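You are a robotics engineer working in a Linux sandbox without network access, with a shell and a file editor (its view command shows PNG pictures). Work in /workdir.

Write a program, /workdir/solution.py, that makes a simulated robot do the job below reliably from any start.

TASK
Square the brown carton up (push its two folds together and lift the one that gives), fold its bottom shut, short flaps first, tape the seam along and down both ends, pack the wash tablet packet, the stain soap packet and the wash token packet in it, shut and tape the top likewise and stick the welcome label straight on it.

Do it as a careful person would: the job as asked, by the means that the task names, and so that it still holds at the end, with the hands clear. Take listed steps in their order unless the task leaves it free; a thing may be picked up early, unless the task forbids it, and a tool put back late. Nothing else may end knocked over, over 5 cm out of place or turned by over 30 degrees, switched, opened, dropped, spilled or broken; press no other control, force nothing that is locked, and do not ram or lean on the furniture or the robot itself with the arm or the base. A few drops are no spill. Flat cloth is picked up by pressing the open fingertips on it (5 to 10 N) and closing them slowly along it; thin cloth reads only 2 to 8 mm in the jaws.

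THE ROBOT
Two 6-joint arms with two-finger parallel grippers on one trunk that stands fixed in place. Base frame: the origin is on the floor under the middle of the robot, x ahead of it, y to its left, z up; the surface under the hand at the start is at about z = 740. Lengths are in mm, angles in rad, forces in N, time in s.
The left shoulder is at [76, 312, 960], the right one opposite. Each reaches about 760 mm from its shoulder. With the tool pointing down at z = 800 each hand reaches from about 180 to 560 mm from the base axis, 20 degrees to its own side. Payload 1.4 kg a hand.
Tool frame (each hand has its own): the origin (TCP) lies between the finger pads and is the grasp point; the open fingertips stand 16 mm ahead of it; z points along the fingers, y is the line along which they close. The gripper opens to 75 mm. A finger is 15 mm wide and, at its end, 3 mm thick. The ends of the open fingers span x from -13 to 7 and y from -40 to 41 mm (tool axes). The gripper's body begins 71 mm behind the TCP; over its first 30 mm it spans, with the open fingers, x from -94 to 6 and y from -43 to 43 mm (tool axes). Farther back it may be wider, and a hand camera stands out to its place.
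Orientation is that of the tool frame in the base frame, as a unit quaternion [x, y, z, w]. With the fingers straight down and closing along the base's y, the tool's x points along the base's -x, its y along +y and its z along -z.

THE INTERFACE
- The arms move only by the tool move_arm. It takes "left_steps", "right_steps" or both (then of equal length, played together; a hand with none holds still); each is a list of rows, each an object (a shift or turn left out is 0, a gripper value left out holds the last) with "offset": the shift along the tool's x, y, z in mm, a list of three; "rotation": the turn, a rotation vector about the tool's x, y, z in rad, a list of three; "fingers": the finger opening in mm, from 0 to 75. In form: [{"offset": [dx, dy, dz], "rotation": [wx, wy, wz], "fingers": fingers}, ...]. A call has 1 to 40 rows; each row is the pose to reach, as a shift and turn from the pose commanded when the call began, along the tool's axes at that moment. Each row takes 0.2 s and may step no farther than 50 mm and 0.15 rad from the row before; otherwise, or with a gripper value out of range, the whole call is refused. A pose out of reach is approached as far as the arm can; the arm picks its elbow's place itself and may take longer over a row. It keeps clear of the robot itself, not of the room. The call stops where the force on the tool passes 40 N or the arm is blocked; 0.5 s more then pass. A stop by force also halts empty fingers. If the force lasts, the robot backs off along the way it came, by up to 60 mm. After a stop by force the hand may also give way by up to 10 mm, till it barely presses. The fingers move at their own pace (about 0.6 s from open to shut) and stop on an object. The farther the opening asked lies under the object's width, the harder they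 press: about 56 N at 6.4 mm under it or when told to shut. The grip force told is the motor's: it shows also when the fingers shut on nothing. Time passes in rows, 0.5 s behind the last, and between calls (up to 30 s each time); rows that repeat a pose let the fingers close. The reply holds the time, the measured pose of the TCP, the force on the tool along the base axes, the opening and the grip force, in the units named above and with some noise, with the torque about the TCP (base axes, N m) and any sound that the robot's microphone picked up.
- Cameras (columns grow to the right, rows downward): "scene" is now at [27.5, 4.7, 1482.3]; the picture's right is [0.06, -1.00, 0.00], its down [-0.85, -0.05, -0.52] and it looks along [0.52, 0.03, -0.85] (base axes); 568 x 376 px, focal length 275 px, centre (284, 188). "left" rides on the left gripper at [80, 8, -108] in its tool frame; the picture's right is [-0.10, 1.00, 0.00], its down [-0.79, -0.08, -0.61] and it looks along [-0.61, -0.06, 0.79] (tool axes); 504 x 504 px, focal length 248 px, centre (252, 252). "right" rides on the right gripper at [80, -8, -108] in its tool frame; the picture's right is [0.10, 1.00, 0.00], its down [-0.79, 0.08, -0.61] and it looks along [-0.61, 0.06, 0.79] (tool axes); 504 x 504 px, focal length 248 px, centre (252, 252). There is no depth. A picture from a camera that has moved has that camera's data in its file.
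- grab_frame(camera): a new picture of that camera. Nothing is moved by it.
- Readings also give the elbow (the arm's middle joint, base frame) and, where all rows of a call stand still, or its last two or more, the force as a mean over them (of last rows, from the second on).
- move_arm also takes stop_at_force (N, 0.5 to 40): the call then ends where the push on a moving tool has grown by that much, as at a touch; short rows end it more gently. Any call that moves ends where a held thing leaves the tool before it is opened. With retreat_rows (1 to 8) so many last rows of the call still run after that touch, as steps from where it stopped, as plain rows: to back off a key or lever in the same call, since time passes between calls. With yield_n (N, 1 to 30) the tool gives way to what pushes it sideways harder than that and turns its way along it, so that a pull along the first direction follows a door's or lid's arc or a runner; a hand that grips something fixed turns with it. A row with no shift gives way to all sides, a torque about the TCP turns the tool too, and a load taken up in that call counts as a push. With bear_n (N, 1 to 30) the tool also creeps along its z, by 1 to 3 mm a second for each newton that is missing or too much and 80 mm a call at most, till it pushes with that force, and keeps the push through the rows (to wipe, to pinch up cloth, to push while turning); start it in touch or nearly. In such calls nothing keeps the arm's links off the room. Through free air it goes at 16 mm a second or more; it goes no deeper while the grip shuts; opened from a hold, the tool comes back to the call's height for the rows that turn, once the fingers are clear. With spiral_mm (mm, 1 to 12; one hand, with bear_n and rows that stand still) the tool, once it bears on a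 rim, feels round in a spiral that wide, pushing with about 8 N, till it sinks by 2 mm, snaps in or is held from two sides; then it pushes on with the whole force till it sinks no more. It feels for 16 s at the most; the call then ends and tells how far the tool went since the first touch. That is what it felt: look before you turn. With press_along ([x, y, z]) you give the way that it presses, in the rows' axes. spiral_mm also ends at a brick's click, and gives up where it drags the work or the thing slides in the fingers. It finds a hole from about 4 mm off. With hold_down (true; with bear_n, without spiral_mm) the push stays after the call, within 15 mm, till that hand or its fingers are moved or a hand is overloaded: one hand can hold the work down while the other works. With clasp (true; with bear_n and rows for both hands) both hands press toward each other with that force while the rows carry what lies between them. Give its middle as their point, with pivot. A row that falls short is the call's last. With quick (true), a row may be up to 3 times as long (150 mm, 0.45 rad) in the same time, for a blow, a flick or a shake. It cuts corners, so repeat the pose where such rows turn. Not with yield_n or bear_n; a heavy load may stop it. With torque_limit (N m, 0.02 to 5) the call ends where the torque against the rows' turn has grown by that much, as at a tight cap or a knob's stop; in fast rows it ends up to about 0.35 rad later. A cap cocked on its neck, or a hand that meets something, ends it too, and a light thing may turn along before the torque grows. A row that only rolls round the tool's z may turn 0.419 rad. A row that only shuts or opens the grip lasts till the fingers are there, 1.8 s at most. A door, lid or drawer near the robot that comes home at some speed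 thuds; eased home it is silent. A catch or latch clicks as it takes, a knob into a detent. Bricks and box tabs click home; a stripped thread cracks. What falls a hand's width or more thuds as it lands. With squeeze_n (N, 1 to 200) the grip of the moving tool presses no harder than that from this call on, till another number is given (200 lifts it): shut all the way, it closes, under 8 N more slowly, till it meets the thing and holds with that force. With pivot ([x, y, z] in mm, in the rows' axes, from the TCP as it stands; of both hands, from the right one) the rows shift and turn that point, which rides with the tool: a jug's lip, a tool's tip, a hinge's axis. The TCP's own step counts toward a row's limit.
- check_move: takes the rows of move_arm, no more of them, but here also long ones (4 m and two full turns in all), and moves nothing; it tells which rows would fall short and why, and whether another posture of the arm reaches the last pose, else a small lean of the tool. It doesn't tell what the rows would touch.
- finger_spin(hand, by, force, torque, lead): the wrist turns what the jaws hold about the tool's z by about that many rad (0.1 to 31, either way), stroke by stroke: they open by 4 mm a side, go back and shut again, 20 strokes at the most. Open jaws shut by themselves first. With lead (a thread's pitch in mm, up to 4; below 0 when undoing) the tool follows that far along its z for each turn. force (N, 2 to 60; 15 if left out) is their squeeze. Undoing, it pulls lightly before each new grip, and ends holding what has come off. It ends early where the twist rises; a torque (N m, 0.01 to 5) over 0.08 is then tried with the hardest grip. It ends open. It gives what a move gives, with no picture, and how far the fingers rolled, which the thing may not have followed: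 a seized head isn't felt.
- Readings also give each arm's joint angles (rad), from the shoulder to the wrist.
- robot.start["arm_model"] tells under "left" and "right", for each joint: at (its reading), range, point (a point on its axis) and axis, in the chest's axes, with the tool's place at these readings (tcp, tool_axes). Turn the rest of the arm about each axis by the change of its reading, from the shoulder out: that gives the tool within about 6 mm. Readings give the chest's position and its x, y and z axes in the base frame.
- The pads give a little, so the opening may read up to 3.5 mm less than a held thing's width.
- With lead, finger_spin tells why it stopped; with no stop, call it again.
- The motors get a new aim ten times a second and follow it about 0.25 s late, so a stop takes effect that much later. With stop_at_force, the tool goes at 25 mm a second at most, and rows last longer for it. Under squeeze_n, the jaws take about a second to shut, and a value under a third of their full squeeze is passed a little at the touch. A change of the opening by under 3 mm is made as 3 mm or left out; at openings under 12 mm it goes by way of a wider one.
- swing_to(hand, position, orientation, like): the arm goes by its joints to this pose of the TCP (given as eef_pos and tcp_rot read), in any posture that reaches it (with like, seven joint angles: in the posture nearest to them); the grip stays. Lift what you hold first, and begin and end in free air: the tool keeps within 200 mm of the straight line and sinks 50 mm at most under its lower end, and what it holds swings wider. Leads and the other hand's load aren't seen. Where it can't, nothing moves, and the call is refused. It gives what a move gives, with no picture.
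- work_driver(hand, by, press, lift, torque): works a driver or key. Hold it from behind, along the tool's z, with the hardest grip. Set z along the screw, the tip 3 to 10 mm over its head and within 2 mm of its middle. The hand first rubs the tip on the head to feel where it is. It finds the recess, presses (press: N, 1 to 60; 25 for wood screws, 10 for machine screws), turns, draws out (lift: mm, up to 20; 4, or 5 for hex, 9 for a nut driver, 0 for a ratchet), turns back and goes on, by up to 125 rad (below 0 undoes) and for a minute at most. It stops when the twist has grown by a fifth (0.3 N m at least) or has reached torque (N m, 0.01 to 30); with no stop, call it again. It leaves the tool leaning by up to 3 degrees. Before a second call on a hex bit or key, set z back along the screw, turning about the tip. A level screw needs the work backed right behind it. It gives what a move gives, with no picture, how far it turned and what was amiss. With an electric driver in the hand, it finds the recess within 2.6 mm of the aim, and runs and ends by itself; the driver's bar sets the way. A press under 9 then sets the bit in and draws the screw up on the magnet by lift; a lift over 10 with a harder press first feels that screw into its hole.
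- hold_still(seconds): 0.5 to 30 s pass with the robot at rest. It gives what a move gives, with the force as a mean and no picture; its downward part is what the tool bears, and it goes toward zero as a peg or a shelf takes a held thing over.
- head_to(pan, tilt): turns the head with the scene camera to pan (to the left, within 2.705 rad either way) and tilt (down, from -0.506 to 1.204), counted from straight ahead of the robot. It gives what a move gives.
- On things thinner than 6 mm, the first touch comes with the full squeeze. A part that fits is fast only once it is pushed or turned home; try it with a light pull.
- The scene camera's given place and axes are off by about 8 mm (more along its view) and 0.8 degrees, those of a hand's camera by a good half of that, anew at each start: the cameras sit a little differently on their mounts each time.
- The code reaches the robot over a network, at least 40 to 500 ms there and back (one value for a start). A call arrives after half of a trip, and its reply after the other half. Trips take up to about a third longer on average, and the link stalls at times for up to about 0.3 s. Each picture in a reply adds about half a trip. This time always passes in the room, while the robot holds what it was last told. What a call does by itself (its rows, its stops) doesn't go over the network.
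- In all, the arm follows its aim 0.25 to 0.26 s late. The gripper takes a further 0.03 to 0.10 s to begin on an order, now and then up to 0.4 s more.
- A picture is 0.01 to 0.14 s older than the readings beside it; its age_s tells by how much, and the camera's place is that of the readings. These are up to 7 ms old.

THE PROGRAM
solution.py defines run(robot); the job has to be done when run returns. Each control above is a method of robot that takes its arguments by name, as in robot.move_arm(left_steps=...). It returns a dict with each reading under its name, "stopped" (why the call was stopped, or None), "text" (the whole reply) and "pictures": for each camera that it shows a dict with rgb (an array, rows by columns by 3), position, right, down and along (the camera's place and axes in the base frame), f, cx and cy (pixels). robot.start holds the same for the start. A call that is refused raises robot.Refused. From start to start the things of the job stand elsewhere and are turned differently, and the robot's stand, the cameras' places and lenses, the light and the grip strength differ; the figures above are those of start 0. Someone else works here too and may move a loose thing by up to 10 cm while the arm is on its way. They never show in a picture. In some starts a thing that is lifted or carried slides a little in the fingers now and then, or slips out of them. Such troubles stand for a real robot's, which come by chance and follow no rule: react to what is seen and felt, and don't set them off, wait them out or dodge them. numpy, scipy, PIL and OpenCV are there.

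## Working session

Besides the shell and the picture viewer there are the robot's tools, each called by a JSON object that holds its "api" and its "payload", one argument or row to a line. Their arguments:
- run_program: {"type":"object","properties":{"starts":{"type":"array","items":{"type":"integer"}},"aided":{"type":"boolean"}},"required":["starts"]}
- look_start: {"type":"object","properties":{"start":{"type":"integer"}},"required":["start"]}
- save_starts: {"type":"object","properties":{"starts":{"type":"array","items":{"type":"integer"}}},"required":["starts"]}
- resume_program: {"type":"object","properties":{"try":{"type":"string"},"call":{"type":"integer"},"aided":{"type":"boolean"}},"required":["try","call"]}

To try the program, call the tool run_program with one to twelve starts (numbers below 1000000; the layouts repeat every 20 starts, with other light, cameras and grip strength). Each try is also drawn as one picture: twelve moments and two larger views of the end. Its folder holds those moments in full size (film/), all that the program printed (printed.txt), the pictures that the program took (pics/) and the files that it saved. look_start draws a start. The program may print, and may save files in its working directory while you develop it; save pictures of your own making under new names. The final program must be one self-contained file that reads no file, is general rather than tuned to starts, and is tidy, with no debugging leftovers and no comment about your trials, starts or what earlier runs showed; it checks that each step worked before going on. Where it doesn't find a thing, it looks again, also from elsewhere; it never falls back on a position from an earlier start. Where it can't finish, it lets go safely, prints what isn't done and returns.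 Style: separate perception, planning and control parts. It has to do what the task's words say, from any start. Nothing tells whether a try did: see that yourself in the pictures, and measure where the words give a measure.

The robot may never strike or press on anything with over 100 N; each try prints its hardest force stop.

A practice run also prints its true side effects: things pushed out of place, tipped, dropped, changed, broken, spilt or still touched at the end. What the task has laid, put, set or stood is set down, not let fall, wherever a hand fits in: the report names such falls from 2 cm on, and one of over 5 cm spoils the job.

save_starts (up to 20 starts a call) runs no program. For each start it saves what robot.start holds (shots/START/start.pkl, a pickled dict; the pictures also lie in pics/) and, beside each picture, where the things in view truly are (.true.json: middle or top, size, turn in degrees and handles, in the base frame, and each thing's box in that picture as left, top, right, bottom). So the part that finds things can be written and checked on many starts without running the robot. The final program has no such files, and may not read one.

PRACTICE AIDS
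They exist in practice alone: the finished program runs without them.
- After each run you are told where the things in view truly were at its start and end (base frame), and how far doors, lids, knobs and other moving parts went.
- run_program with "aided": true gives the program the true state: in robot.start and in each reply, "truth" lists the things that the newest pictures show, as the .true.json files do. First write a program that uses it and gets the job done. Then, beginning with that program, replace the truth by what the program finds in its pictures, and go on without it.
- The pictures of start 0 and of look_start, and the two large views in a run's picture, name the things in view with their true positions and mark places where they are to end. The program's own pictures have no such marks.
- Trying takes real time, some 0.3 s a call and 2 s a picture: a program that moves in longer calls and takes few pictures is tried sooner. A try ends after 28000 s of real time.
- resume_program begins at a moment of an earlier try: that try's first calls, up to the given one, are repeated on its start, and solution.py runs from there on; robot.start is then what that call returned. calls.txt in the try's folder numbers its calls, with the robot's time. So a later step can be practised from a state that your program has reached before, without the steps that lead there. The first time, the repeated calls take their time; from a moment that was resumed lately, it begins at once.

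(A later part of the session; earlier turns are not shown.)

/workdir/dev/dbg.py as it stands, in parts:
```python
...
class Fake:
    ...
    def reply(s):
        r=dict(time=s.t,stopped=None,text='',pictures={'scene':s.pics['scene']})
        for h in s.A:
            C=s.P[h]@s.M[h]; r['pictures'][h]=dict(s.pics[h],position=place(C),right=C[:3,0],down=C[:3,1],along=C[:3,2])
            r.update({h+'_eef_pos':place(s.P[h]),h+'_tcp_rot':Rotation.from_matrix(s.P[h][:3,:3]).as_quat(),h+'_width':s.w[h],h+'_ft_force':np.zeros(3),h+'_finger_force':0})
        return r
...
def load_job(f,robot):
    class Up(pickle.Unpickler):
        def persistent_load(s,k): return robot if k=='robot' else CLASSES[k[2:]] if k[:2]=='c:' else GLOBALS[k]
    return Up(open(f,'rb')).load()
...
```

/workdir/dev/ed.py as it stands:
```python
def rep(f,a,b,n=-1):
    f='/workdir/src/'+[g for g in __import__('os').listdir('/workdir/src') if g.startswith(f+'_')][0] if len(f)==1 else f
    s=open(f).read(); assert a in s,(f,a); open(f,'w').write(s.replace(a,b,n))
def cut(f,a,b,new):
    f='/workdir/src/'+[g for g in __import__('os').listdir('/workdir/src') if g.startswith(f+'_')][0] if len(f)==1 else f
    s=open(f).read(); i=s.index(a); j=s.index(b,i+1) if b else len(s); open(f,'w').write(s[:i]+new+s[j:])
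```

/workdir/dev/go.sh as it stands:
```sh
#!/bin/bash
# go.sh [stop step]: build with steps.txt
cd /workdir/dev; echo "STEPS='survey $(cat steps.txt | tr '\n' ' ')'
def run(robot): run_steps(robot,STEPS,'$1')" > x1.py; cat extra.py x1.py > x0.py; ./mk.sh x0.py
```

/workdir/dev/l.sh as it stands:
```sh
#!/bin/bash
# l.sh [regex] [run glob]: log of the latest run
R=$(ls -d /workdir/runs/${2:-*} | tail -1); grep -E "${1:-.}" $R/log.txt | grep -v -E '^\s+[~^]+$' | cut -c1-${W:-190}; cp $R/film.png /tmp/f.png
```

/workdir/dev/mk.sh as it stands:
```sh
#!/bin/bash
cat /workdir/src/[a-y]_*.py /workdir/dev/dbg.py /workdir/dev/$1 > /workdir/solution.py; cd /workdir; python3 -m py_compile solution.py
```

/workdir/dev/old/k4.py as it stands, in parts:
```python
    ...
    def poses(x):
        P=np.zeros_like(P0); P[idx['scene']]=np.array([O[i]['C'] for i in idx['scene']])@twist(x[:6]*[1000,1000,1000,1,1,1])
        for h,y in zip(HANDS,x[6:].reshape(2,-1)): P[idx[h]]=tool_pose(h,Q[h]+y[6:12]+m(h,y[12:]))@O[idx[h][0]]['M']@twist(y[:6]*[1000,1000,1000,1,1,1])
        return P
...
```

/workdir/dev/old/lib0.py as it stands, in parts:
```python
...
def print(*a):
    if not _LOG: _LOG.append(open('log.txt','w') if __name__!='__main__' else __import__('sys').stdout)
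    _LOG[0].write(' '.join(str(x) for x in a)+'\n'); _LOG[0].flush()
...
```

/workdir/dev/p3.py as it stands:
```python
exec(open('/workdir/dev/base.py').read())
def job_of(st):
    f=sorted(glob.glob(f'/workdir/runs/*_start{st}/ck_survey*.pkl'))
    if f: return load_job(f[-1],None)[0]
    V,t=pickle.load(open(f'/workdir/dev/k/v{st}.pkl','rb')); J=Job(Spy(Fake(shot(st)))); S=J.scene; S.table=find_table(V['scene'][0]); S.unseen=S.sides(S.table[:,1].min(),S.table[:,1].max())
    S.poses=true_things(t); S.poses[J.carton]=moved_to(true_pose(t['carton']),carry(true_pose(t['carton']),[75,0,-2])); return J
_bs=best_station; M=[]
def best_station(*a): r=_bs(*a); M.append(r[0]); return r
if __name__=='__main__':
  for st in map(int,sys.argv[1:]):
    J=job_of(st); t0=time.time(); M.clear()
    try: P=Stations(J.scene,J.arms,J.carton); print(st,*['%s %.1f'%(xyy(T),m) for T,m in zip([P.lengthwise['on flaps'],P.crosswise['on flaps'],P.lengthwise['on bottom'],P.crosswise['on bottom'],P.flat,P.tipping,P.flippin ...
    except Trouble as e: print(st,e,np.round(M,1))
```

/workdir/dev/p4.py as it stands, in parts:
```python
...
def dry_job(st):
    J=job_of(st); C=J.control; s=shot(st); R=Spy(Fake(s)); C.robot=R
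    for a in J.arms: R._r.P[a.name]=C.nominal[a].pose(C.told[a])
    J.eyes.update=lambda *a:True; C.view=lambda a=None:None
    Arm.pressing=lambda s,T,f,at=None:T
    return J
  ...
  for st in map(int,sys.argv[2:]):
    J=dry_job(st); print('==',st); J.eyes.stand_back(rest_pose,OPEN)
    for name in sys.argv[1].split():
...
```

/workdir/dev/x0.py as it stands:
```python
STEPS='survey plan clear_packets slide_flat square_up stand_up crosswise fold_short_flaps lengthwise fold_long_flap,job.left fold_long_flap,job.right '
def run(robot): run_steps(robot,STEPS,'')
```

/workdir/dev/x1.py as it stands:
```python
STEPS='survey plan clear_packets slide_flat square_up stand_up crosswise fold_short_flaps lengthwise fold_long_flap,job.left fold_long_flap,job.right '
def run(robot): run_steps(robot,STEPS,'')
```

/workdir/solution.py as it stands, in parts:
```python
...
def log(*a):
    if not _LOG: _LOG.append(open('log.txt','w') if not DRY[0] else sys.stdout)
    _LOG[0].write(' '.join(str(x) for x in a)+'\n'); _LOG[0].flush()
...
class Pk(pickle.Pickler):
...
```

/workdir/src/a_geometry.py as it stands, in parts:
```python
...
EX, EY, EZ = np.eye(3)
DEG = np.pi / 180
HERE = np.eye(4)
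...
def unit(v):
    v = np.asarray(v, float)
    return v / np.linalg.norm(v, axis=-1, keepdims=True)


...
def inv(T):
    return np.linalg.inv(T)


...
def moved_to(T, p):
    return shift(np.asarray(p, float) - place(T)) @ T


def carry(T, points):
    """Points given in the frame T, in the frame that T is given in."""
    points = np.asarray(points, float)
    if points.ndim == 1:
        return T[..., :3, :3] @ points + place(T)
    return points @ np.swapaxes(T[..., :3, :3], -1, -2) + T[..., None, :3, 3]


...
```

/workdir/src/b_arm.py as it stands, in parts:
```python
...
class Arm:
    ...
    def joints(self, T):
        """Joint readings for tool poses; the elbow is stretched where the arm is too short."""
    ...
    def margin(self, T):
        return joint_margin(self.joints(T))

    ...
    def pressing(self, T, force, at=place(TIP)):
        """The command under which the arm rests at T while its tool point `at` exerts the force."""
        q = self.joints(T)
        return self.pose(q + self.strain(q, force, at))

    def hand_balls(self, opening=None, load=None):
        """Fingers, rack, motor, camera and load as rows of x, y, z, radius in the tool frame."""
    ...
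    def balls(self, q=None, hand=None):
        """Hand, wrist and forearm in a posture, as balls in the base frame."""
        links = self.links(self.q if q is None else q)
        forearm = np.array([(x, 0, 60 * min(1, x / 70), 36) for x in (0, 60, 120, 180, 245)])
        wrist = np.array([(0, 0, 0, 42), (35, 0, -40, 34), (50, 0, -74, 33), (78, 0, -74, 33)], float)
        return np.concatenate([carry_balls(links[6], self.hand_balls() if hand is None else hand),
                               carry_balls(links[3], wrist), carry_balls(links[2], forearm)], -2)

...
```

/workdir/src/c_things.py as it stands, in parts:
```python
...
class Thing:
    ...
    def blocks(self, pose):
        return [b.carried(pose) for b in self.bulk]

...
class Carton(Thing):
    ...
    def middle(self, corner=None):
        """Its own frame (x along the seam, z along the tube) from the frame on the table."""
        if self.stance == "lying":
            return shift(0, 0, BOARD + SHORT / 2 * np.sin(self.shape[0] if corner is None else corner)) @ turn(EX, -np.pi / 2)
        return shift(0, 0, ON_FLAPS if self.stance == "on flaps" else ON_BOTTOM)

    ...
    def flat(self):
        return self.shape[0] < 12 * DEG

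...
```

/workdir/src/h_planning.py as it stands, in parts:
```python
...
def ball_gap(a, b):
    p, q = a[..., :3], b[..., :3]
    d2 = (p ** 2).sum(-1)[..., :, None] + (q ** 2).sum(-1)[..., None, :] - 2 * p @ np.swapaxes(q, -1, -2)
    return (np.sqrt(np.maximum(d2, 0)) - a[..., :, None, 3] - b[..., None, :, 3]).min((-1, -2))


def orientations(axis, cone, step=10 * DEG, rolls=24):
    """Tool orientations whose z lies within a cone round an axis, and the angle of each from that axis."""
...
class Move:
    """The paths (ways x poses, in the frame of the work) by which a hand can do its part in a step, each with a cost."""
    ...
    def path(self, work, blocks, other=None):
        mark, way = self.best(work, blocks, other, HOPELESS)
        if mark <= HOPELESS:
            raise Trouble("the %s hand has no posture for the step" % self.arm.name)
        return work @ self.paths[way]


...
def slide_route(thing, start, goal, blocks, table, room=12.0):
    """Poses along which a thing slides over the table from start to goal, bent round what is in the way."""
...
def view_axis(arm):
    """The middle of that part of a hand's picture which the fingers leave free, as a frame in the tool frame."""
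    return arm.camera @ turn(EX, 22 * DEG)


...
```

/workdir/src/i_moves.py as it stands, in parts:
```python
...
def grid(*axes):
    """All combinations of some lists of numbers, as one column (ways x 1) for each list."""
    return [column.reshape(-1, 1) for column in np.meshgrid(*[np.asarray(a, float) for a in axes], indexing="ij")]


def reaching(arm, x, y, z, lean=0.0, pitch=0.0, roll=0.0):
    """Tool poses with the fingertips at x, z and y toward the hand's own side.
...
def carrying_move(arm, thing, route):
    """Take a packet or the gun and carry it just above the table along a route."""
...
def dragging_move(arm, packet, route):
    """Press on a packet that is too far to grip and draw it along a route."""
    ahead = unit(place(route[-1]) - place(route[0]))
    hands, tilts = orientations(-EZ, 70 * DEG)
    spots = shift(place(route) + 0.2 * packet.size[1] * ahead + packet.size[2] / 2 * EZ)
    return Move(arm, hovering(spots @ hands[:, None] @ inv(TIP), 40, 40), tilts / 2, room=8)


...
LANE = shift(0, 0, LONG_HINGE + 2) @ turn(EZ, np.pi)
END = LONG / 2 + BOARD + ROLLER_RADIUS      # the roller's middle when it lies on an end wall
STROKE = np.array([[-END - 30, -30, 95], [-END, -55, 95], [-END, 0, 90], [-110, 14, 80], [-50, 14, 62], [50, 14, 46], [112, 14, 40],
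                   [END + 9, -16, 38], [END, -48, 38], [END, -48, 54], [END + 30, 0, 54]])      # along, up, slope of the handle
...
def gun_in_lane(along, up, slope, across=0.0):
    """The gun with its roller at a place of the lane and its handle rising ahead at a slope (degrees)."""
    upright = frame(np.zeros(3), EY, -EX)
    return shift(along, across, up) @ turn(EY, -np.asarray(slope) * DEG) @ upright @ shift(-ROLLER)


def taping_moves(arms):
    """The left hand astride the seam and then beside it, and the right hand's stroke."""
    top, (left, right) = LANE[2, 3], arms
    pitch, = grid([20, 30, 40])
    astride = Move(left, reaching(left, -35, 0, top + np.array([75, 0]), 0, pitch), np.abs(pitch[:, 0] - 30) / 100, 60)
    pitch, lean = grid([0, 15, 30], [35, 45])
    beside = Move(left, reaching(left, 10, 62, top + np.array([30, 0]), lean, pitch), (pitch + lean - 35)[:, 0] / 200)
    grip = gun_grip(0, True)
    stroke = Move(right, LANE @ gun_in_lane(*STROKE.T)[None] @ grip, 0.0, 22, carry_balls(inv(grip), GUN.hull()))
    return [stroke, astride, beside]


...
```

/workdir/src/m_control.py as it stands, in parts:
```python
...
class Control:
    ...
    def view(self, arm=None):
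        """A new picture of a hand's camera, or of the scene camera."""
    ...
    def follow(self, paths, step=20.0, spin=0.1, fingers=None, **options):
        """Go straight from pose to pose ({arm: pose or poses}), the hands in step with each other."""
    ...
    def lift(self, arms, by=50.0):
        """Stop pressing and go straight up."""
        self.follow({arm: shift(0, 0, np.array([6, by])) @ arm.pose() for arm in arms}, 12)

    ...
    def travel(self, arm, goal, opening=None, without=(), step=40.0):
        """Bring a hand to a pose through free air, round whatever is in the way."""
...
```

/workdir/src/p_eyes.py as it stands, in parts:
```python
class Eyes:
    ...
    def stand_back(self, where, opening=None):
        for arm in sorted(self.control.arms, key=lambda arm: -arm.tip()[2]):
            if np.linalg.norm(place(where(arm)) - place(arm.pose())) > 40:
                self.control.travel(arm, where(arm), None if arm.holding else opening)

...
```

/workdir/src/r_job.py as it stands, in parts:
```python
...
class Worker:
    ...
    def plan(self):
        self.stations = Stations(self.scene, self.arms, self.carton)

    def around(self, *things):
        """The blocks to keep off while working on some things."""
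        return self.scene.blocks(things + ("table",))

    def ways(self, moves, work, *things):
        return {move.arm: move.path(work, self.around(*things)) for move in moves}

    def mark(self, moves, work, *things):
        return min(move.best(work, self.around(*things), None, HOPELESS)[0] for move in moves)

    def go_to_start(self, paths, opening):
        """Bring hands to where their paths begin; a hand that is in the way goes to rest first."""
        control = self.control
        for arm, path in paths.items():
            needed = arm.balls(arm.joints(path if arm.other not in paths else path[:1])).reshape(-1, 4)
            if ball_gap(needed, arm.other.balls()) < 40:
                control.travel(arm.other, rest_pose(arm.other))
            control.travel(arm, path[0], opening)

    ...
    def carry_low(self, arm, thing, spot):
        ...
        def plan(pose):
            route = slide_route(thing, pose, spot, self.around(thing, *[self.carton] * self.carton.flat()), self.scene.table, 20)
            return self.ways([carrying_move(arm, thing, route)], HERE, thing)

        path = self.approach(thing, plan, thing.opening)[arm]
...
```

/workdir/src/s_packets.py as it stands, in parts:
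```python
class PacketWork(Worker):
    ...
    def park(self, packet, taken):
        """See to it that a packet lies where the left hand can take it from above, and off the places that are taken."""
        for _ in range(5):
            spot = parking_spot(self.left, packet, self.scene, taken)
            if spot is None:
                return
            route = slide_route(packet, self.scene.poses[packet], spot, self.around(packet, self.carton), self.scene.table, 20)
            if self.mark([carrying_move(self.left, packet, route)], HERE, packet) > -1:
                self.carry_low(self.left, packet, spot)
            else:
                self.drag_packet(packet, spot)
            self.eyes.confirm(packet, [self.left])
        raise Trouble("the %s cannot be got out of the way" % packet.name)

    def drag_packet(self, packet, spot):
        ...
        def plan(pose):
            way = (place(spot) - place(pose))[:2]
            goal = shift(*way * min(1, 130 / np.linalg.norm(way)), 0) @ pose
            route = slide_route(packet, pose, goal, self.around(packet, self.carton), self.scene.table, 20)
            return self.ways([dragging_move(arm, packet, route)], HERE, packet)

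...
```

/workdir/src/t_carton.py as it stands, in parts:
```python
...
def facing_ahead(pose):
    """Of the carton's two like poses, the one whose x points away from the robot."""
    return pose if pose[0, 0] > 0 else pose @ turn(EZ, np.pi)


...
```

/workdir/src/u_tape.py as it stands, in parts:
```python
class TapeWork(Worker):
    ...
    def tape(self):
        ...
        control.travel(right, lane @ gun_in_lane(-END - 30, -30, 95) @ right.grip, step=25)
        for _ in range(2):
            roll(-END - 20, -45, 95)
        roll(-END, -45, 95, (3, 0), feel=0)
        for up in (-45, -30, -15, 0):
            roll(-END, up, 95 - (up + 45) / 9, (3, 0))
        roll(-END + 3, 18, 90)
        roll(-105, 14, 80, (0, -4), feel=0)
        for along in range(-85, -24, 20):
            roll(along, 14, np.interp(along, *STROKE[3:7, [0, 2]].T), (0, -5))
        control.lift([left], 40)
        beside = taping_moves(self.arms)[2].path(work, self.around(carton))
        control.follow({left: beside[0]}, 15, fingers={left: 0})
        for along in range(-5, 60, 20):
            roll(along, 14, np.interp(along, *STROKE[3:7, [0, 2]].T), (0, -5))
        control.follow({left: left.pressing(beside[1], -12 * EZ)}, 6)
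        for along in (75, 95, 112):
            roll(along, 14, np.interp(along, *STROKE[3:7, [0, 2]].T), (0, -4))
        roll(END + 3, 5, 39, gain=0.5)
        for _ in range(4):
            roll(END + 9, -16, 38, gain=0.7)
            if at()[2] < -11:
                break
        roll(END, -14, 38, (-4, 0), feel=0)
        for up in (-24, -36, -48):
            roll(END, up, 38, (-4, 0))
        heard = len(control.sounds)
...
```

```bash
cd /workdir/dev; python3 - <<'E'
from ed import *
rep('r','''            route = slide_route(thing, pose, spot, self.around(thing, *[self.carton] * self.carton.flat()), self.scene.table, 20)
            return self.ways([carrying_move(arm, thing, route)], HERE, thing)
''','''            return self.ways([carrying_move(arm, thing, self.low_route(thing, spot))], HERE, thing)
''')
rep('r','''    def go_to_start''','''    def low_route(self, thing, goal):
        """The way of a small thing just over the table, where the carton is no obstacle as long as it is flat."""
        others = self.around(thing, self.carton) if self.carton.flat() else self.around(thing)
        return slide_route(thing, self.scene.poses[thing], goal, others, self.scene.table, 20)

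    def go_to_start''')
rep('s','''            route = slide_route(packet, self.scene.poses[packet], spot, self.around(packet, self.carton), self.scene.table, 20)
            if self.mark([carrying_move(self.left, packet, route)], HERE''','''            if self.mark([carrying_move(self.left, packet, self.low_route(packet, spot))], HERE''')
rep('s','''            route = slide_route(packet, pose, goal, self.around(packet, self.carton), self.scene.table, 20)
            return self.ways([dragging_move(arm, packet, route)], HERE''','''            return self.ways([dragging_move(arm, packet, self.low_route(packet, goal))], HERE''')
rep('/workdir/dev/p4.py',"    J=job_of(st); C=J.control;","""    f='/workdir/dev/k/plan%d.pkl'%st
    if os.path.exists(f): J=load_job(f,None)[0]
    else:
        J=job_of(st); J.plan(); J.control.robot=None; J.control.reply={k:v for k,v in J.control.reply.items() if k not in('pictures','arm_model')}; Pk(open(f,'wb')).dump((J,0,{}))
    for k in('gun_home','gun_rest'): vars(J).setdefault(k,None)
    C=J.control;""")
rep('/workdir/dev/p4.py',"    J=dry_job(st); print('==',st);","    J=dry_job(st); print('\\n==',st,end=' ');")
E
cat > d.sh <<'E'
#!/bin/bash
# d.sh "steps" starts...: dry runs on two cores
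S="$1"; shift; printf '%s\n' "$@" | OMP_NUM_THREADS=1 OPENBLAS_NUM_THREADS=1 xargs -P2 -I{} sh -c "python3 /workdir/dev/p4.py '$S' {} 2>&1 | tail -${N:-8} | paste -s | tr -s ' \t' ' ' | cut -c1-${W:-330}" | sort -k2 -n
E
chmod +x d.sh; ./d.sh "fetch_gun lay_gun_down return_gun" 0 1 2 3 4 5 6 7 8 9 12
```

```text
 == 0 gun [ 428 -510 -5] [ 420 -525 40] calls 30
 == 1 gun [ 436 -517 -7] [ 445 -525 38] calls 30
 == 2 gun [ 474 -407 -2] [ 495 -425 58] calls 30
 == 3 gun [ 397 -412 -12] [ 395 -425 48] calls 30
 == 4 gun [ 348 -518 2] [ 345 -525 32] calls 30
 == 5 gun [ 354 -438 -2] [ 320 -475 28] calls 30
 == 6 gun [ 416 -441 0] [ 420 -475 45] calls 30
 == 7 gun [ 456 -511 3] [ 445 -500 48] calls 30
 == 8 gun [ 504 -388 -2] [ 420 -450 43] calls 30
 == 9 gun [ 454 -474 -15] [ 445 -475 45] calls 30
 == 12 gun [ 429 -400 6] [ 420 -425 51] calls 28
```

```bash
cd /workdir/dev; echo "plan clear_packets slide_flat square_up stand_up crosswise fold_short_flaps lengthwise fold_long_flap,job.left fold_long_flap,job.right fetch_gun hold_flaps_down tape lay_gun_down" > steps.txt; ./go.sh tape
```

```text
(no output)
```

{"api": "resume_program", "payload": {
  "try": "065_start12",
  "call": 239,
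  "aided": true
}}

```text
start 12: the program ran to its end; ended at 499 s after 47 calls; force stops 0; side effects: wc carton back bottom is still touched; wc carton front bottom is still touched; wc gun is still touched; picture: runs/066_start12/film.png
truly, at the start (base frame, mm): brown carton middle [425.0, 180.0, 742.0], turned -101.0 degrees; wash tablet packet middle [461.0, 400.0, 758.0], turned -92.0 degrees; brown carton inside top [381.0, 189.0, 818.0], turned -101.0 degrees; stain soap packet middle [345.0, 424.0, 755.0], turned 143.0 degrees; wash token packet middle [207.0, 299.0, 755.0], turned 116.0 degrees; welcome label middle [547.0, -224.0, 815.0], turned -82.0 degrees; brown carton back bottom flap middle [308.0, 50.0, 751.0], turned to 0.0 degrees (shut 90.0, open 0.0); brown carton left bottom flap middle [348.0, 231.0, 748.0], turned to 0.0 degrees (shut 90.0, open 0.0); brown carton back wall middle [395.0, 33.0, 751.0], turned to 178.0 degrees (shut 90.0, open 0.0); brown carton front bottom flap middle [338.0, 197.0, 742.0], turned to 0.0 degrees (shut 90.0, open 0.0); brown carton left wall middle [432.0, 214.0, 748.0], turned to 2.0 degrees (shut 90.0, open 0.0); brown carton back top flap middle [482.0, 15.0, 751.0], turned to 0.0 degrees (shut 90.0, open 0.0); brown carton left top flap middle [515.0, 197.0, 748.0], turned to 0.0 degrees (shut 90.0, open 0.0); brown carton front top flap middle [512.0, 162.0, 742.0], turned to 0.0 degrees (shut 90.0, open 0.0); leaflet middle [676.0, 176.0, 873.0], turned -105.0 degrees
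truly, at the end (base frame, mm): brown carton middle [346.0, -65.0, 866.0], turned -24.0 degrees; brown carton inside top [377.0, 5.0, 911.0], turned -24.0 degrees; stain soap packet middle [345.0, 424.0, 755.0], turned 143.0 degrees; wash token packet middle [247.0, 421.0, 755.0], turned 116.0 degrees; welcome label middle [547.0, -224.0, 815.0], turned -82.0 degrees; brown carton left bottom flap middle [311.0, 33.0, 913.0], turned to 90.0 degrees (shut 90.0, open 0.0); brown carton front bottom flap middle [361.0, -30.0, 917.0], turned to 90.3 degrees (shut 90.0, open 0.0); brown carton back bottom flap middle [397.0, 39.0, 917.0], turned to 90.3 degrees (shut 90.0, open 0.0); red tape gun middle [440.0, -19.0, 1081.0], turned -23.0 degrees; brown carton left wall middle [277.0, 50.0, 866.0], turned to 88.1 degrees (shut 90.0, open 0.0); brown carton back wall middle [412.0, 74.0, 866.0], turned to 91.9 degrees (shut 90.0, open 0.0); brown carton right bottom flap middle [447.0, -24.0, 913.0], turned to 90.0 degrees (shut 90.0, open 0.0); brown carton left top flap middle [278.0, 49.0, 782.0], turned to 1.2 degrees (shut 90.0, open 0.0); brown carton right wall middle [481.0, -41.0, 866.0], turned to 88.1 degrees (shut 90.0, open 0.0); brown carton front top flap middle [346.0, -64.0, 778.0], turned to 1.3 degrees (shut 90.0, open 0.0); label feeder middle [573.0, -220.0, 777.0], turned -82.0 degrees
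truly, parts that move: brown carton back bottom flap turns from 90 (shut) to 0 (open) degrees: 0 at the start, 0 to 90.3 on the way, 90.3 at the end; brown carton left bottom flap turns from 90 (shut) to 0 (open) degrees: 0 at the start, 0 to 167.6 on the way, 90 at the end; brown carton back wall turns from 90 (shut) to 0 (open) degrees: 178 at the start, 84.7 to 178 on the way, 91.9 at the end; brown carton front bottom flap turns from 90 (shut) to 0 (open) degrees: 0 at the start, -0.5 to 90.3 on the way, 90.3 at the end; brown carton left wall turns from 90 (shut) to 0 (open) degrees: 2 at the start, 2 to 95.3 on the way, 88.1 at the end; brown carton back top flap turns from 90 (shut) to 0 (open) degrees: 0 at the start, -1.1 to 3.4 on the way, 1.5 at the end; brown carton left top flap turns from 90 (shut) to 0 (open) degrees: 0 at the start, 0 to 1.2 on the way, 1.2 at the end; brown carton front top flap turns from 90 (shut) to 0 (open) degrees: 0 at the start, 0 to 4 on the way, 1.3 at the end
```

```bash
cd /workdir/dev; W=150 ./l.sh 'STEP|CK|SEE|FAIL|Trouble|HALT|roll|held|T |snap|box' | awk '!/box/||(++n%4==0)'
```

```text
STEP fetch_gun
SEE #242 tape gun 1.55 [ 426 -404    8] err [-2.  -2.6  0.6]
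      held err [-0.1  7.  -1. ] yaw 51.0 tilt 1
      held err [-0.2  7.7 -0.6] yaw 51.0 tilt 1
      held err [ 0.3  7.7 -0.6] yaw 51.0 tilt 1
SEE #253 tape gun 1.64 [ 420 -423   52] err [-0.3 -5.4  1. ]
SEE #256 tape gun 1.62 [ 423 -419   51] err [ 3.4 -1.1  0.3]
      held err [-4.2  2.  -1.5] yaw 51.0 tilt 1
CK fetch_gun 261
STEP hold_flaps_down
SEE #264 carton 1.88 [375   6 -23] [93 42 89 46 88] err [-4.1  1.8  0.6] z866 W88 BB=45 FB=47 LB=89 RB=88
      box [379   4 -24] z866 tilt0 W88 BB=72 FB=73 LB=89 RB=89
SEE #271 carton 1.71 [376   8 -24] [94 89 89 90 88] err [-3.5  3.9 -0.3] z866 W88 BB=90 FB=90 LB=90 RB=90
CK hold_flaps_down 272
STEP tape
      held err [4.  6.6 1.5] yaw 127.0 tilt 93
      held err [3.4 6.8 1.7] yaw 133.0 tilt 92
  roll [-145.5    0.3  -43.1] (-147.0, -45, 95, (0, 0))
      held err [3.7 7.2 1.8] yaw 132.0 tilt 92
  roll [-146.4    0.1  -43.2] (-147.0, -45, 95, (0, 0))
      held err [5.7 4.5 1.9] yaw 135.0 tilt 92
  roll [-129.9    0.7  -47.6] (-127.0, -45, 95, (3, 0))
      held err [5.5 4.5 2. ] yaw 135.0 tilt 92
  roll [-130.1    0.6  -47.7] (-127.0, -45, 95.0, (3, 0))
      held err [6.  5.5 1.4] yaw 129.0 tilt 92
  roll [-130.3    0.4  -33.2] (-127.0, -30, 93.33333333333333, (3, 0))
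      held err [6.1 5.1 1.8] yaw 102.0 tilt 92
  roll [-129.6    1.2  -16.5] (-127.0, -15, 91.66666666666667, (3, 0))
      held err [5.6 5.1 1.3] yaw 55.0 tilt 92
  roll [-128.9   -0.2    2.4] (-127.0, 0, 90.0, (3, 0))
      held err [3.9 6.9 0. ] yaw 49.0 tilt 92
  roll [-124.8   -2.2   20.2] (-124.0, 18, 90, (0, 0))
      held err [4.8 6.2 1.8] yaw -12.0 tilt 92
  roll [-108.5   -0.5   16.6] (-105, 14, 80, (0, -4))
      held err [4.8 7.  2.8] yaw -18.0 tilt 92
  roll [-83.1   1.6  16. ] (-85, 14, np.float64(72.5), (0, -5))
      held err [5.8 4.6 3.1] yaw -22.0 tilt 92
  roll [-73.2   4.9  15.7] (-65, 14, np.float64(66.5), (0, -5))
   HALT right hand out of reach, approached as far as the arm can: row 2 (row 2: the arm would meet the other arm; short by 7.0 mm and 0.017 rad)
      held err [6.1 5.4 3.2] yaw -23.0 tilt 92
FAIL tape   File "solution.py", line 1996, in tape
    roll(along, 14, np.interp(along, *STROKE[3:7, [0, 2]].T), (0, -5))
  File "solution.py", line 1983, in roll
    control.follow({right: roller.command(lane @ gun_in_lane(goal[0], goal[2], slope) @ right.grip, lane[:3, :3] @ force)}, 6)
    raise Trouble("a move ended early: " + self.halted)
<run_path>.Trouble: a move ended early: right hand out of reach, approached as far as the arm can: row 2 (row 2: the arm would meet the other arm; sho
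```

View /tmp/f.png

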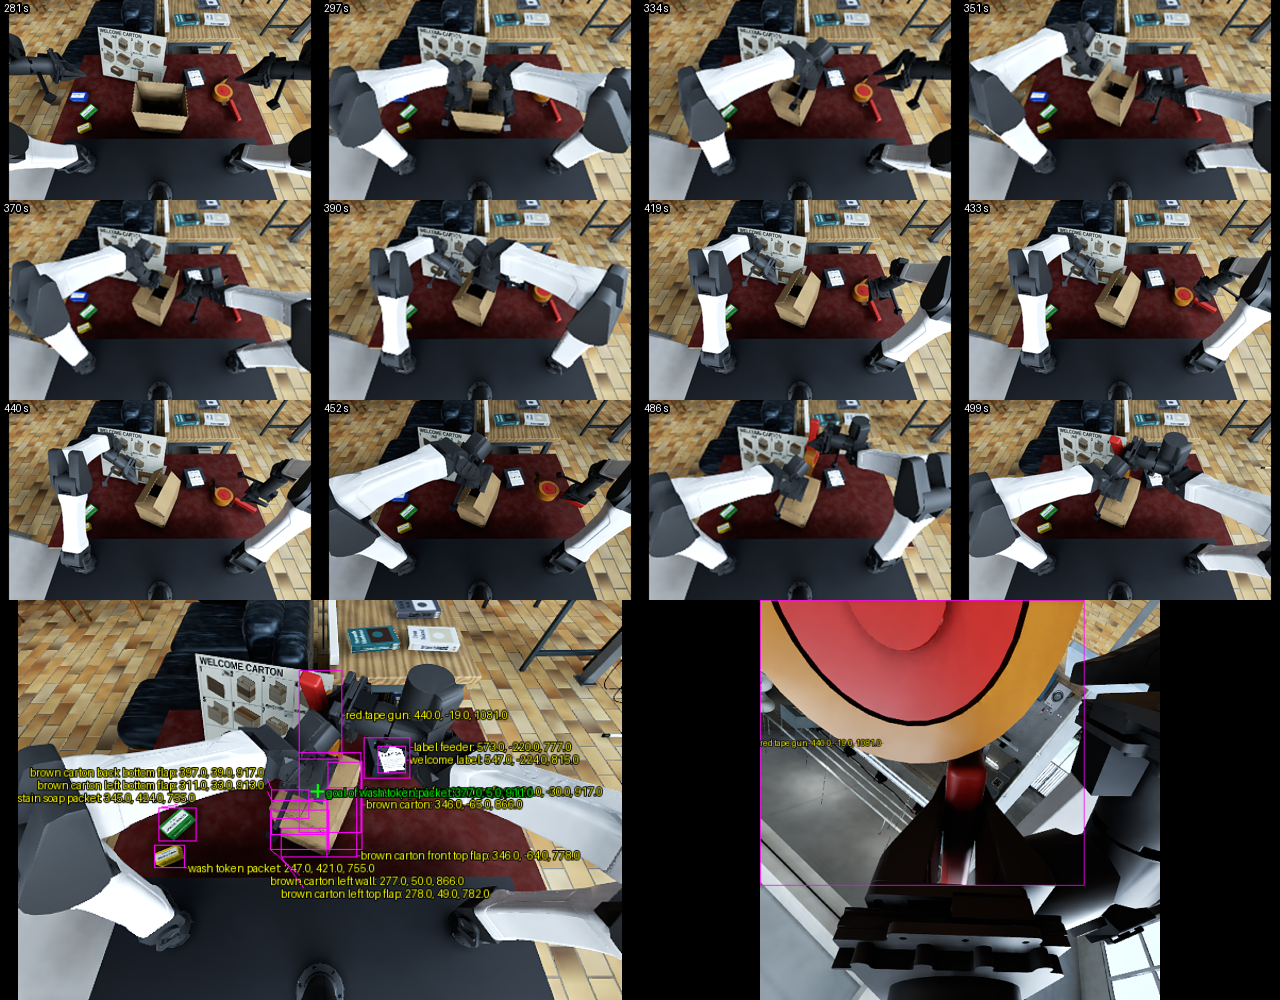

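```bash
cd /workdir/dev; cat > g1.py <<'E'
exec(open('/workdir/dev/base.py').read())
J=load_job(glob.glob('/workdir/runs/066*/ck_hold*')[0],None)[0]; L,R=J.arms; work=facing_ahead(J.scene.poses[J.carton])@J.carton.middle(); lane=work@LANE; top=LANE[2,3]
S=[-105,-85,-65,-45,-25,-5,15,35,55,75,95,112]
def row(T,op):
    b=L.balls(L.joints(T),L.hand_balls(op))
    return np.array([ball_gap(R.balls(R.joints(lane@gun_in_lane(s,14,np.interp(s,*STROKE[3:7,[0,2]].T))@R.grip)),b) for s in S]).round().astype(int)
print(S)
for x in(-35,-55,-70):
  for p in(20,30,40,50):
    for roll in (0,):
      T=work@reaching(L,x,0,top,0,p,roll); print(x,p,roll,'m%.2f'%L.margin(T),row(T,50)[:8])
for x,y in((10,62),(-30,62),(50,62)):
 for p in(0,15,30):
  for l in(35,45,55):
    T=work@reaching(L,x,y,top,l,p); print('beside',x,p,l,'m%.2f'%L.margin(T),row(T,0))
E
python3 g1.py; W=150 ./l.sh '#26[5-9]|#270'
```

```text
[-105, -85, -65, -45, -25, -5, 15, 35, 55, 75, 95, 112]
-35 20 0 m0.59 [  1 -31 -25 -36 -41 -51 -52 -57]
-35 30 0 m0.70 [ 34  -5 -26 -26 -37 -40 -51 -50]
-35 40 0 m0.80 [ 71  28 -11 -23 -28 -37 -40 -53]
-35 50 0 m0.77 [102  64  22 -13 -27 -35 -39 -44]
-55 20 0 m0.63 [ 19 -18 -26 -32 -48 -38 -51 -51]
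-55 30 0 m0.73 [ 54  12 -24 -28 -32 -39 -43 -50]
-55 40 0 m0.83 [ 90  47   4 -26 -27 -34 -42 -46]
-55 50 0 m0.71 [116  83  40   1 -23 -25 -41 -41]
-70 20 0 m0.66 [ 33  -7 -28 -26 -39 -40 -49 -59]
-70 30 0 m0.76 [ 69  26 -14 -26 -30 -41 -42 -53]
-70 40 0 m0.85 [105  61  18 -19 -27 -29 -44 -36]
-70 50 0 m0.67 [127  95  54  14 -15 -28 -27 -41]
beside 10 0 35 m0.26 [ 36  36  35  35  33  32  36  46  60  77  94 104]
beside 10 0 45 m0.24 [ 49  49  47  39  33  32  36  46  60  77  94 110]
beside 10 0 55 m0.18 [ 61  57  50  40  33  33  36  46  60  77  95 110]
beside 10 15 35 m0.50 [46 37 33 34 33 33 35 42 53 68 85 98]
beside 10 15 45 m0.49 [ 56  49  46  40  33  33  36  46  60  75  91 106]
beside 10 15 55 m0.46 [ 65  58  52  41  33  33  36  46  60  77  94 110]
beside 10 30 35 m0.67 [57 42 34 33 32 33 35 36 44 56 71 86]
beside 10 30 45 m0.64 [65 53 48 41 33 33 37 46 55 65 79 93]
beside 10 30 55 m0.48 [ 74  64  54  41  33  33  37  47  61  75  88 101]
beside -30 0 35 m0.37 [49 39 36 34 34 35 33 32 36 46 60 74]
beside -30 0 45 m0.35 [59 51 48 47 46 39 33 32 36 46 60 74]
beside -30 0 55 m0.28 [69 62 58 56 50 40 33 33 36 46 60 74]
beside -30 15 35 m0.61 [67 52 39 34 34 35 33 33 36 43 55 67]
beside -30 15 45 m0.59 [74 61 52 47 46 40 33 33 36 46 60 74]
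beside -30 15 55 m0.53 [81 69 62 55 52 41 33 33 36 46 60 74]
beside -30 30 35 m0.75 [85 62 45 36 33 34 32 33 35 38 45 55]
beside -30 30 45 m0.66 [92 71 55 49 47 41 33 33 37 46 56 65]
beside -30 30 55 m0.48 [98 79 66 61 53 41 33 33 37 47 61 74]
beside 50 0 35 m0.05 [35 34 33 32 36 46 60 77 94 92 90 89]
beside 50 0 45 m0.04 [ 47  39  33  32  36  46  60  77  94 102 101 100]
beside 50 0 55 m-0.03 [ 50  40  33  33  36  46  60  77  95 111 111 111]
beside 50 15 35 m0.37 [ 35  34  33  33  34  40  51  66  83  98 103 110]
beside 50 15 45 m0.35 [ 47  40  33  33  36  46  59  73  89 107 114 118]
beside 50 15 55 m0.32 [ 52  41  33  33  36  46  60  77  94 112 120 121]
beside 50 30 35 m0.57 [ 40  34  32  33  34  35  42  54  69  86  97 101]
beside 50 30 45 m0.54 [ 51  41  33  33  37  46  53  64  78  94 111 120]
beside 50 30 55 m0.48 [ 54  41  33  33  37  47  61  73  87 102 119 129]
   #265 t455 l [345  18 957] lag [ 2 -2  2] F [2 0 0] w 70.5 m0.62
   #266 t458 l [342  20 933] lag [ 19 -19  27] F [0 2 6] w 49.5 m0.67
   #267 t460 l [341  21 916] lag [ 29 -29  37] F [ 0 -1 10] w 48.9 m0.70
   #268 t460 l [341  21 916] lag [ 28 -28  37] F [ 0  1 11] w 48.9 m0.70
   #269 t461 l [341  21 916] lag [ 27 -28  37] F [ 0  0 11] w 48.9 m0.70
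```

```bash
cd /workdir/dev; python3 - <<'E'
from ed import *
rep('i','''    pitch, = grid([20, 30, 40])
    astride = Move(left, reaching(left, -35, 0, top + np.array([75, 0]), 0, pitch), np.abs(pitch[:, 0] - 30) / 100, 60)''','''    pitch, = grid([45, 38, 52])
    astride = Move(left, reaching(left, -55, 0, top + np.array([75, 0]), 0, pitch), np.abs(pitch[:, 0] - 45) / 100, 60)''')
rep('i','''    pitch, lean = grid([0, 15, 30], [35, 45])
    beside = Move(left, reaching(left, 10, 62, top + np.array([30, 0]), lean, pitch), (pitch + lean - 35)[:, 0] / 200)''','''    pitch, lean = grid([0, 15, 30], [40, 50])
    beside = Move(left, reaching(left, 0, 60, top + np.array([30, 0]), lean, pitch), (np.abs(pitch - 15) + lean - 40)[:, 0] / 200)''')
cut('u',"        for along in range(-85, -24, 20):","        roll(END + 3, 5","""        astride = True
        for along in np.linspace(-88, 112, 12):
            slope = np.interp(along, *STROKE[3:7, [0, 2]].T)
            ahead = right.balls(right.joints(lane @ gun_in_lane(along, 14, slope) @ right.grip))
            if astride and ball_gap(ahead, left.balls()) < 10:
                roll(*last, (0, -9))
                beside = taping_moves(self.arms)[2].path(work, self.around(carton))
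                control.lift([left], 30)
                control.follow({left: beside[0]}, 15, fingers={left: 0})
                control.follow({left: left.pressing(beside[1], -12 * EZ)}, 8)
                astride = False
            last = along, 14, slope
            roll(*last, (0, -5))
""")
open('/workdir/dev/extra.py','w').write('''
def peek(job,arm,target,frm,dist=250):
    """look at a point of the carton (lane frame) from a direction"""
    lane=facing_ahead(job.scene.poses[job.carton])@job.carton.middle()@LANE; t=carry(lane,target); d=lane[:3,:3]@unit(frm)
    R,tilt=orientations(-d,20*DEG); P=moved_to(R,t-dist*R[:,:3,2])@inv(view_axis(arm))
    T=Move(arm,P[:,None],tilt+.4*np.abs(P[:,2,1]),room=40).path(HERE,job.scene.blocks(),arm.other.balls())[0]
    job.control.travel(arm,T); job.control.view(arm)
def ends(job):
    job.eyes.stand_back(rest_pose); job.control.view()
    for t,f in(([110,0,-20],[.5,-.8,.5]),([-110,0,-20],[-.5,-.8,.4])):
        try: peek(job,job.left,t,f)
        except Trouble as e: log('peek',e)
''')
E
echo "plan clear_packets slide_flat square_up stand_up crosswise fold_short_flaps lengthwise fold_long_flap,job.left fold_long_flap,job.right fetch_gun hold_flaps_down tape lay_gun_down ends" > steps.txt; ./go.sh; cat last.sh mont.py
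```

```text
#!/bin/bash
# last.sh "left:-1 scene:-2 ..." [cols] [scale]: montage of pictures of the latest run
R=$(ls -d /workdir/runs/* | tail -1); F=""
for s in $1; do c=${s%%:*}; i=${s##*:}; F="$F $(python3 -c "import glob;f=sorted(glob.glob('$R/pics/*_$c.png'),key=lambda s:int(s.split('/')[-1].split('_')[0]));print(f[$i])")"; done
python3 /workdir/dev/mont.py /tmp/a.png ${2:-3} ${3:-1} $F
import sys
from PIL import Image, ImageDraw
# usage: mont.py out cols scale files...   (hand pictures are turned upright by 180 deg)
out,cols,sc=sys.argv[1],int(sys.argv[2]),float(sys.argv[3]); fs=sys.argv[4:]
ims=[]
for f in fs:
    im=Image.open(f).convert('RGB')
    if im.size[0]==im.size[1]: im=im.rotate(180)
    im=im.resize((int(im.size[0]*sc),int(im.size[1]*sc)),Image.LANCZOS); ImageDraw.Draw(im).text((3,3),f.split('/')[-1],fill=(255,255,0)); ims.append(im)
w=max(i.size[0] for i in ims);h=max(i.size[1] for i in ims)
W=Image.new('RGB',(w*cols,h*((len(ims)+cols-1)//cols)))
for k,i in enumerate(ims): W.paste(i,((k%cols)*w,(k//cols)*h))
W.save(out)
```

{"api": "resume_program", "payload": {
  "try": "066_start12",
  "call": 261,
  "aided": true
}}

```text
start 12: the program ran to its end; ended at 592 s after 71 calls; force stops 0; side effects: none; picture: runs/067_start12/film.png
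truly, at the start (base frame, mm): brown carton middle [425.0, 180.0, 742.0], turned -101.0 degrees; wash tablet packet middle [461.0, 400.0, 758.0], turned -92.0 degrees; brown carton inside top [381.0, 189.0, 818.0], turned -101.0 degrees; stain soap packet middle [345.0, 424.0, 755.0], turned 143.0 degrees; wash token packet middle [207.0, 299.0, 755.0], turned 116.0 degrees; welcome label middle [547.0, -224.0, 815.0], turned -82.0 degrees; brown carton back bottom flap middle [308.0, 50.0, 751.0], turned to 0.0 degrees (shut 90.0, open 0.0); brown carton left bottom flap middle [348.0, 231.0, 748.0], turned to 0.0 degrees (shut 90.0, open 0.0); brown carton back wall middle [395.0, 33.0, 751.0], turned to 178.0 degrees (shut 90.0, open 0.0); brown carton front bottom flap middle [338.0, 197.0, 742.0], turned to 0.0 degrees (shut 90.0, open 0.0); brown carton left wall middle [432.0, 214.0, 748.0], turned to 2.0 degrees (shut 90.0, open 0.0); brown carton back top flap middle [482.0, 15.0, 751.0], turned to 0.0 degrees (shut 90.0, open 0.0); brown carton left top flap middle [515.0, 197.0, 748.0], turned to 0.0 degrees (shut 90.0, open 0.0); brown carton front top flap middle [512.0, 162.0, 742.0], turned to 0.0 degrees (shut 90.0, open 0.0); leaflet middle [676.0, 176.0, 873.0], turned -105.0 degrees
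truly, at the end (base frame, mm): brown carton middle [359.0, -74.0, 866.0], turned -21.0 degrees; wash tablet packet middle [447.0, 509.0, 758.0], turned -92.0 degrees; brown carton inside top [386.0, -2.0, 911.0], turned -21.0 degrees; stain soap packet middle [345.0, 424.0, 755.0], turned 143.0 degrees; wash token packet middle [247.0, 421.0, 755.0], turned 116.0 degrees; welcome label middle [547.0, -224.0, 815.0], turned -82.0 degrees; brown carton left bottom flap middle [319.0, 22.0, 913.0], turned to 90.0 degrees (shut 90.0, open 0.0); brown carton left wall middle [283.0, 37.0, 866.0], turned to 88.2 degrees (shut 90.0, open 0.0); brown carton back bottom flap middle [404.0, 32.0, 917.0], turned to 90.3 degrees (shut 90.0, open 0.0); brown carton back wall middle [417.0, 68.0, 866.0], turned to 91.8 degrees (shut 90.0, open 0.0); brown carton front bottom flap middle [372.0, -38.0, 917.0], turned to 90.2 degrees (shut 90.0, open 0.0); brown carton left top flap middle [284.0, 37.0, 782.0], turned to 1.2 degrees (shut 90.0, open 0.0); brown carton back top flap middle [417.0, 68.0, 778.0], turned to -0.2 degrees (shut 90.0, open 0.0); brown carton front top flap middle [359.0, -73.0, 778.0], turned to 1.3 degrees (shut 90.0, open 0.0); red tape gun middle [419.0, -416.0, 769.0], turned 51.0 degrees; label feeder middle [573.0, -220.0, 777.0], turned -82.0 degrees
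truly, parts that move: brown carton back bottom flap turns from 90 (shut) to 0 (open) degrees: 0 at the start, 0 to 90.3 on the way, 90.3 at the end; brown carton left bottom flap turns from 90 (shut) to 0 (open) degrees: 0 at the start, 0 to 90 on the way, 90 at the end; brown carton back wall turns from 90 (shut) to 0 (open) degrees: 178 at the start, 91.8 to 178 on the way, 91.8 at the end; brown carton front bottom flap turns from 90 (shut) to 0 (open) degrees: 0 at the start, 0 to 90.3 on the way, 90.2 at the end; brown carton left wall turns from 90 (shut) to 0 (open) degrees: 2 at the start, 2 to 88.2 on the way, 88.2 at the end; brown carton back top flap turns from 90 (shut) to 0 (open) degrees: 0 at the start, -0.2 to 1.5 on the way, -0.2 at the end; brown carton left top flap turns from 90 (shut) to 0 (open) degrees: 0 at the start, 0 to 1.2 on the way, 1.2 at the end; brown carton front top flap turns from 90 (shut) to 0 (open) degrees: 0 at the start, 0 to 3.3 on the way, 1.3 at the end
```

```bash
cd /workdir/dev; W=150 ./l.sh 'STEP|CK|SEE|FAIL|Trouble|HALT|roll|peek|snap|box' | sed 's/np.float64//g' | awk '!/box/||(++n%2==0)'; ls ../runs/067*/pics | tail -8
```

```text
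STEP hold_flaps_down
SEE #264 carton 1.74 [378   5 -23] [91 41 91 47 91] err [-1.4  0.7  0.6] z866 W88 BB=45 FB=47 LB=89 RB=88
      box [379   4 -24] z866 tilt0 W88 BB=46 FB=47 LB=89 RB=88
      box [379   3 -24] z866 tilt0 W88 BB=90 FB=90 FT=2 LB=90 RB=90
      box [378   3 -24] z866 tilt0 W88 BB=90 FB=90 FT=3 LB=90 RB=90
SEE #271 carton 1.66 [374   6 -24] [94 86 91 87 91] err [-4.5  3.5  0.2] z866 W88 BB=90 FB=90 FT=3 LB=90 RB=90
CK hold_flaps_down 272
STEP tape
  roll [-147.5   -0.2  -42.8] (-147.0, -45, 95, (0, 0))
  roll [-147.9   -0.6  -43.1] (-147.0, -45, 95, (0, 0))
  roll [-130.4    1.6  -47.1] (-127.0, -45, 95, (3, 0))
  roll [-131.     0.5  -44.7] (-127.0, -45, 95.0, (3, 0))
  roll [-131.1   -0.1  -35. ] (-127.0, -30, 93.33333333333333, (3, 0))
  roll [-130.6    1.1  -18. ] (-127.0, -15, 91.66666666666667, (3, 0))
  roll [-130.     0.9   -0.6] (-127.0, 0, 90.0, (3, 0))
  roll [-123.9   -1.6   20.5] (-124.0, 18, 90, (0, 0))
  roll [-103.     1.7   13.9] (-105, 14, 80, (0, -4))
  roll [-88.   -0.4  13.2] ((-88.0), 14, (73.4), (0, -5))
  roll [-69.9   0.6  13.3] ((-69.81818181818181), 14, (67.94545454545454), (0, -5))
  roll [-68.1   1.9  11.1] ((-69.81818181818181), 14, (67.94545454545454), (0, -9))
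      box [379   2 -24] z866 tilt0 W88 BB=90 FB=90 FT=3 LB=90 RB=90
      box [378   1 -24] z866 tilt0 W88 BB=90 FB=90 FT=3 LB=90 RB=90
  roll [-53.8  -2.1  12.9] ((-51.63636363636363), 14, (62.49090909090909), (0, -5))
  roll [-33.4   0.   13. ] ((-33.45454545454545), 14, (59.35272727272727), (0, -5))
  roll [-16.4   0.5  13. ] ((-15.272727272727266), 14, (56.443636363636365), (0, -5))
  roll [ 3.2  0.9 12.8] ((2.9090909090909207), 14, (53.53454545454545), (0, -5))
  roll [20.   0.2 13. ] ((21.090909090909093), 14, (50.625454545454545), (0, -5))
  roll [41.1  2.1 12.9] ((39.27272727272728), 14, (47.71636363636364), (0, -5))
  roll [56.1  1.2 12.4] ((57.45454545454547), 14, (45.278592375366564), (0, -5))
  roll [75.3  0.6 12.3] ((75.63636363636365), 14, (43.51906158357771), (0, -5))
  roll [94.2 -0.2 12.1] ((93.81818181818184), 14, (41.759530791788855), (0, -5))
  roll [111.3  -0.5  11.7] ((112.0), 14, (40.0), (0, -5))
  roll [135.6  -5.6   8.3] (130.0, 5, 39, (0, 0))
  roll [141.1  -6.3 -11.4] (136.0, -16, 38, (0, 0))
  roll [120.8   3.   -9.6] (127.0, -14, 38, (-4, 0))
  roll [120.   -3.1 -20.2] (127.0, -24, 38, (-4, 0))
  roll [120.5  -1.9 -33.9] (127.0, -36, 38, (-4, 0))
  roll [120.5  -1.1 -48.2] (127.0, -48, 38, (-4, 0))
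  roll [119.1   1.  -50.1] (127.0, -48, 44, (-4, 0))
      box [386  -2 -22] z866 tilt0 W88 BB=90 FB=90 LB=90 RB=90
  roll [114.1   3.2 -51.2] (127.0, -48, 50, (-4, 0))
  roll [115.4   1.9 -49.1] (127.0, -48, 56, (-4, 0))
  roll [117.   -0.6 -47.8] (127.0, -48, 62, (-4, 0))
      box [388  -3 -21] z866 tilt0 W88 BB=90 FB=90 LB=90 RB=90
  roll [117.   -5.1 -42.3] (127.0, -48, 68, (-4, 0))
  roll [117.8  -7.3 -37.4] (127.0, -48, 74, (-4, 0))
  roll [158.5   9.7 -51.3] (160.0, -40, 55, (0, 0))
  roll [162.8   2.5   4.5] (165.0, 10, 55, (0, 0))
CK tape 315
STEP lay_gun_down
SEE #325 tape gun 1.66 [ 423 -417   52] err [ 3.6 -1.2  0.9]
CK lay_gun_down 326
STEP ends
peek the left hand has no posture for the step
CK ends 332
371_scene.json
371_scene.png
372_right.json
372_right.png
376_scene.json
376_scene.png
378_left.json
378_left.png
```

```bash
cd /workdir/dev; ./last.sh "scene:-1 left:-1" 2 1.2; grep -i -E "sound|snap" ../runs/067*/printed.txt ../runs/067*/calls.txt | head -5; W=150 ./l.sh '#30[5-9]|#31[0-2]' | head -12
```

```text
   #305 t535 r [ 158  127 1011] lag [-20  15  17] F [-2  0 -1] w 21.9 m0.44
   #306 t537 r [ 172  119 1020] lag [-20  14  14] F [-3  3 -5] w 21.9 m0.44
   #307 t538 r [ 189  111 1028] lag [-19  13   9] F [-4  2 -2] w 21.9 m0.44
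   #308 t540 r [ 206  104 1041] lag [-22  13   8] F [-4  2 -5] w 21.9 m0.46
   #309 t541 r [ 223   97 1050] lag [-23  14   7] F [-7  0 -3] w 21.9 m0.48
   #310 t543 r [ 240   91 1061] lag [-23  15  10] F [-6  0 -4] w 21.9 m0.50
   #311 t544 r [ 254   84 1069] lag [-26  16  16] F [-5  2 -3] w 21.9 m0.52
   #312 t549 r [ 167  120 1038] lag [-1  0  4] F [ 0 -1 -4] w 21.9 m0.52
```

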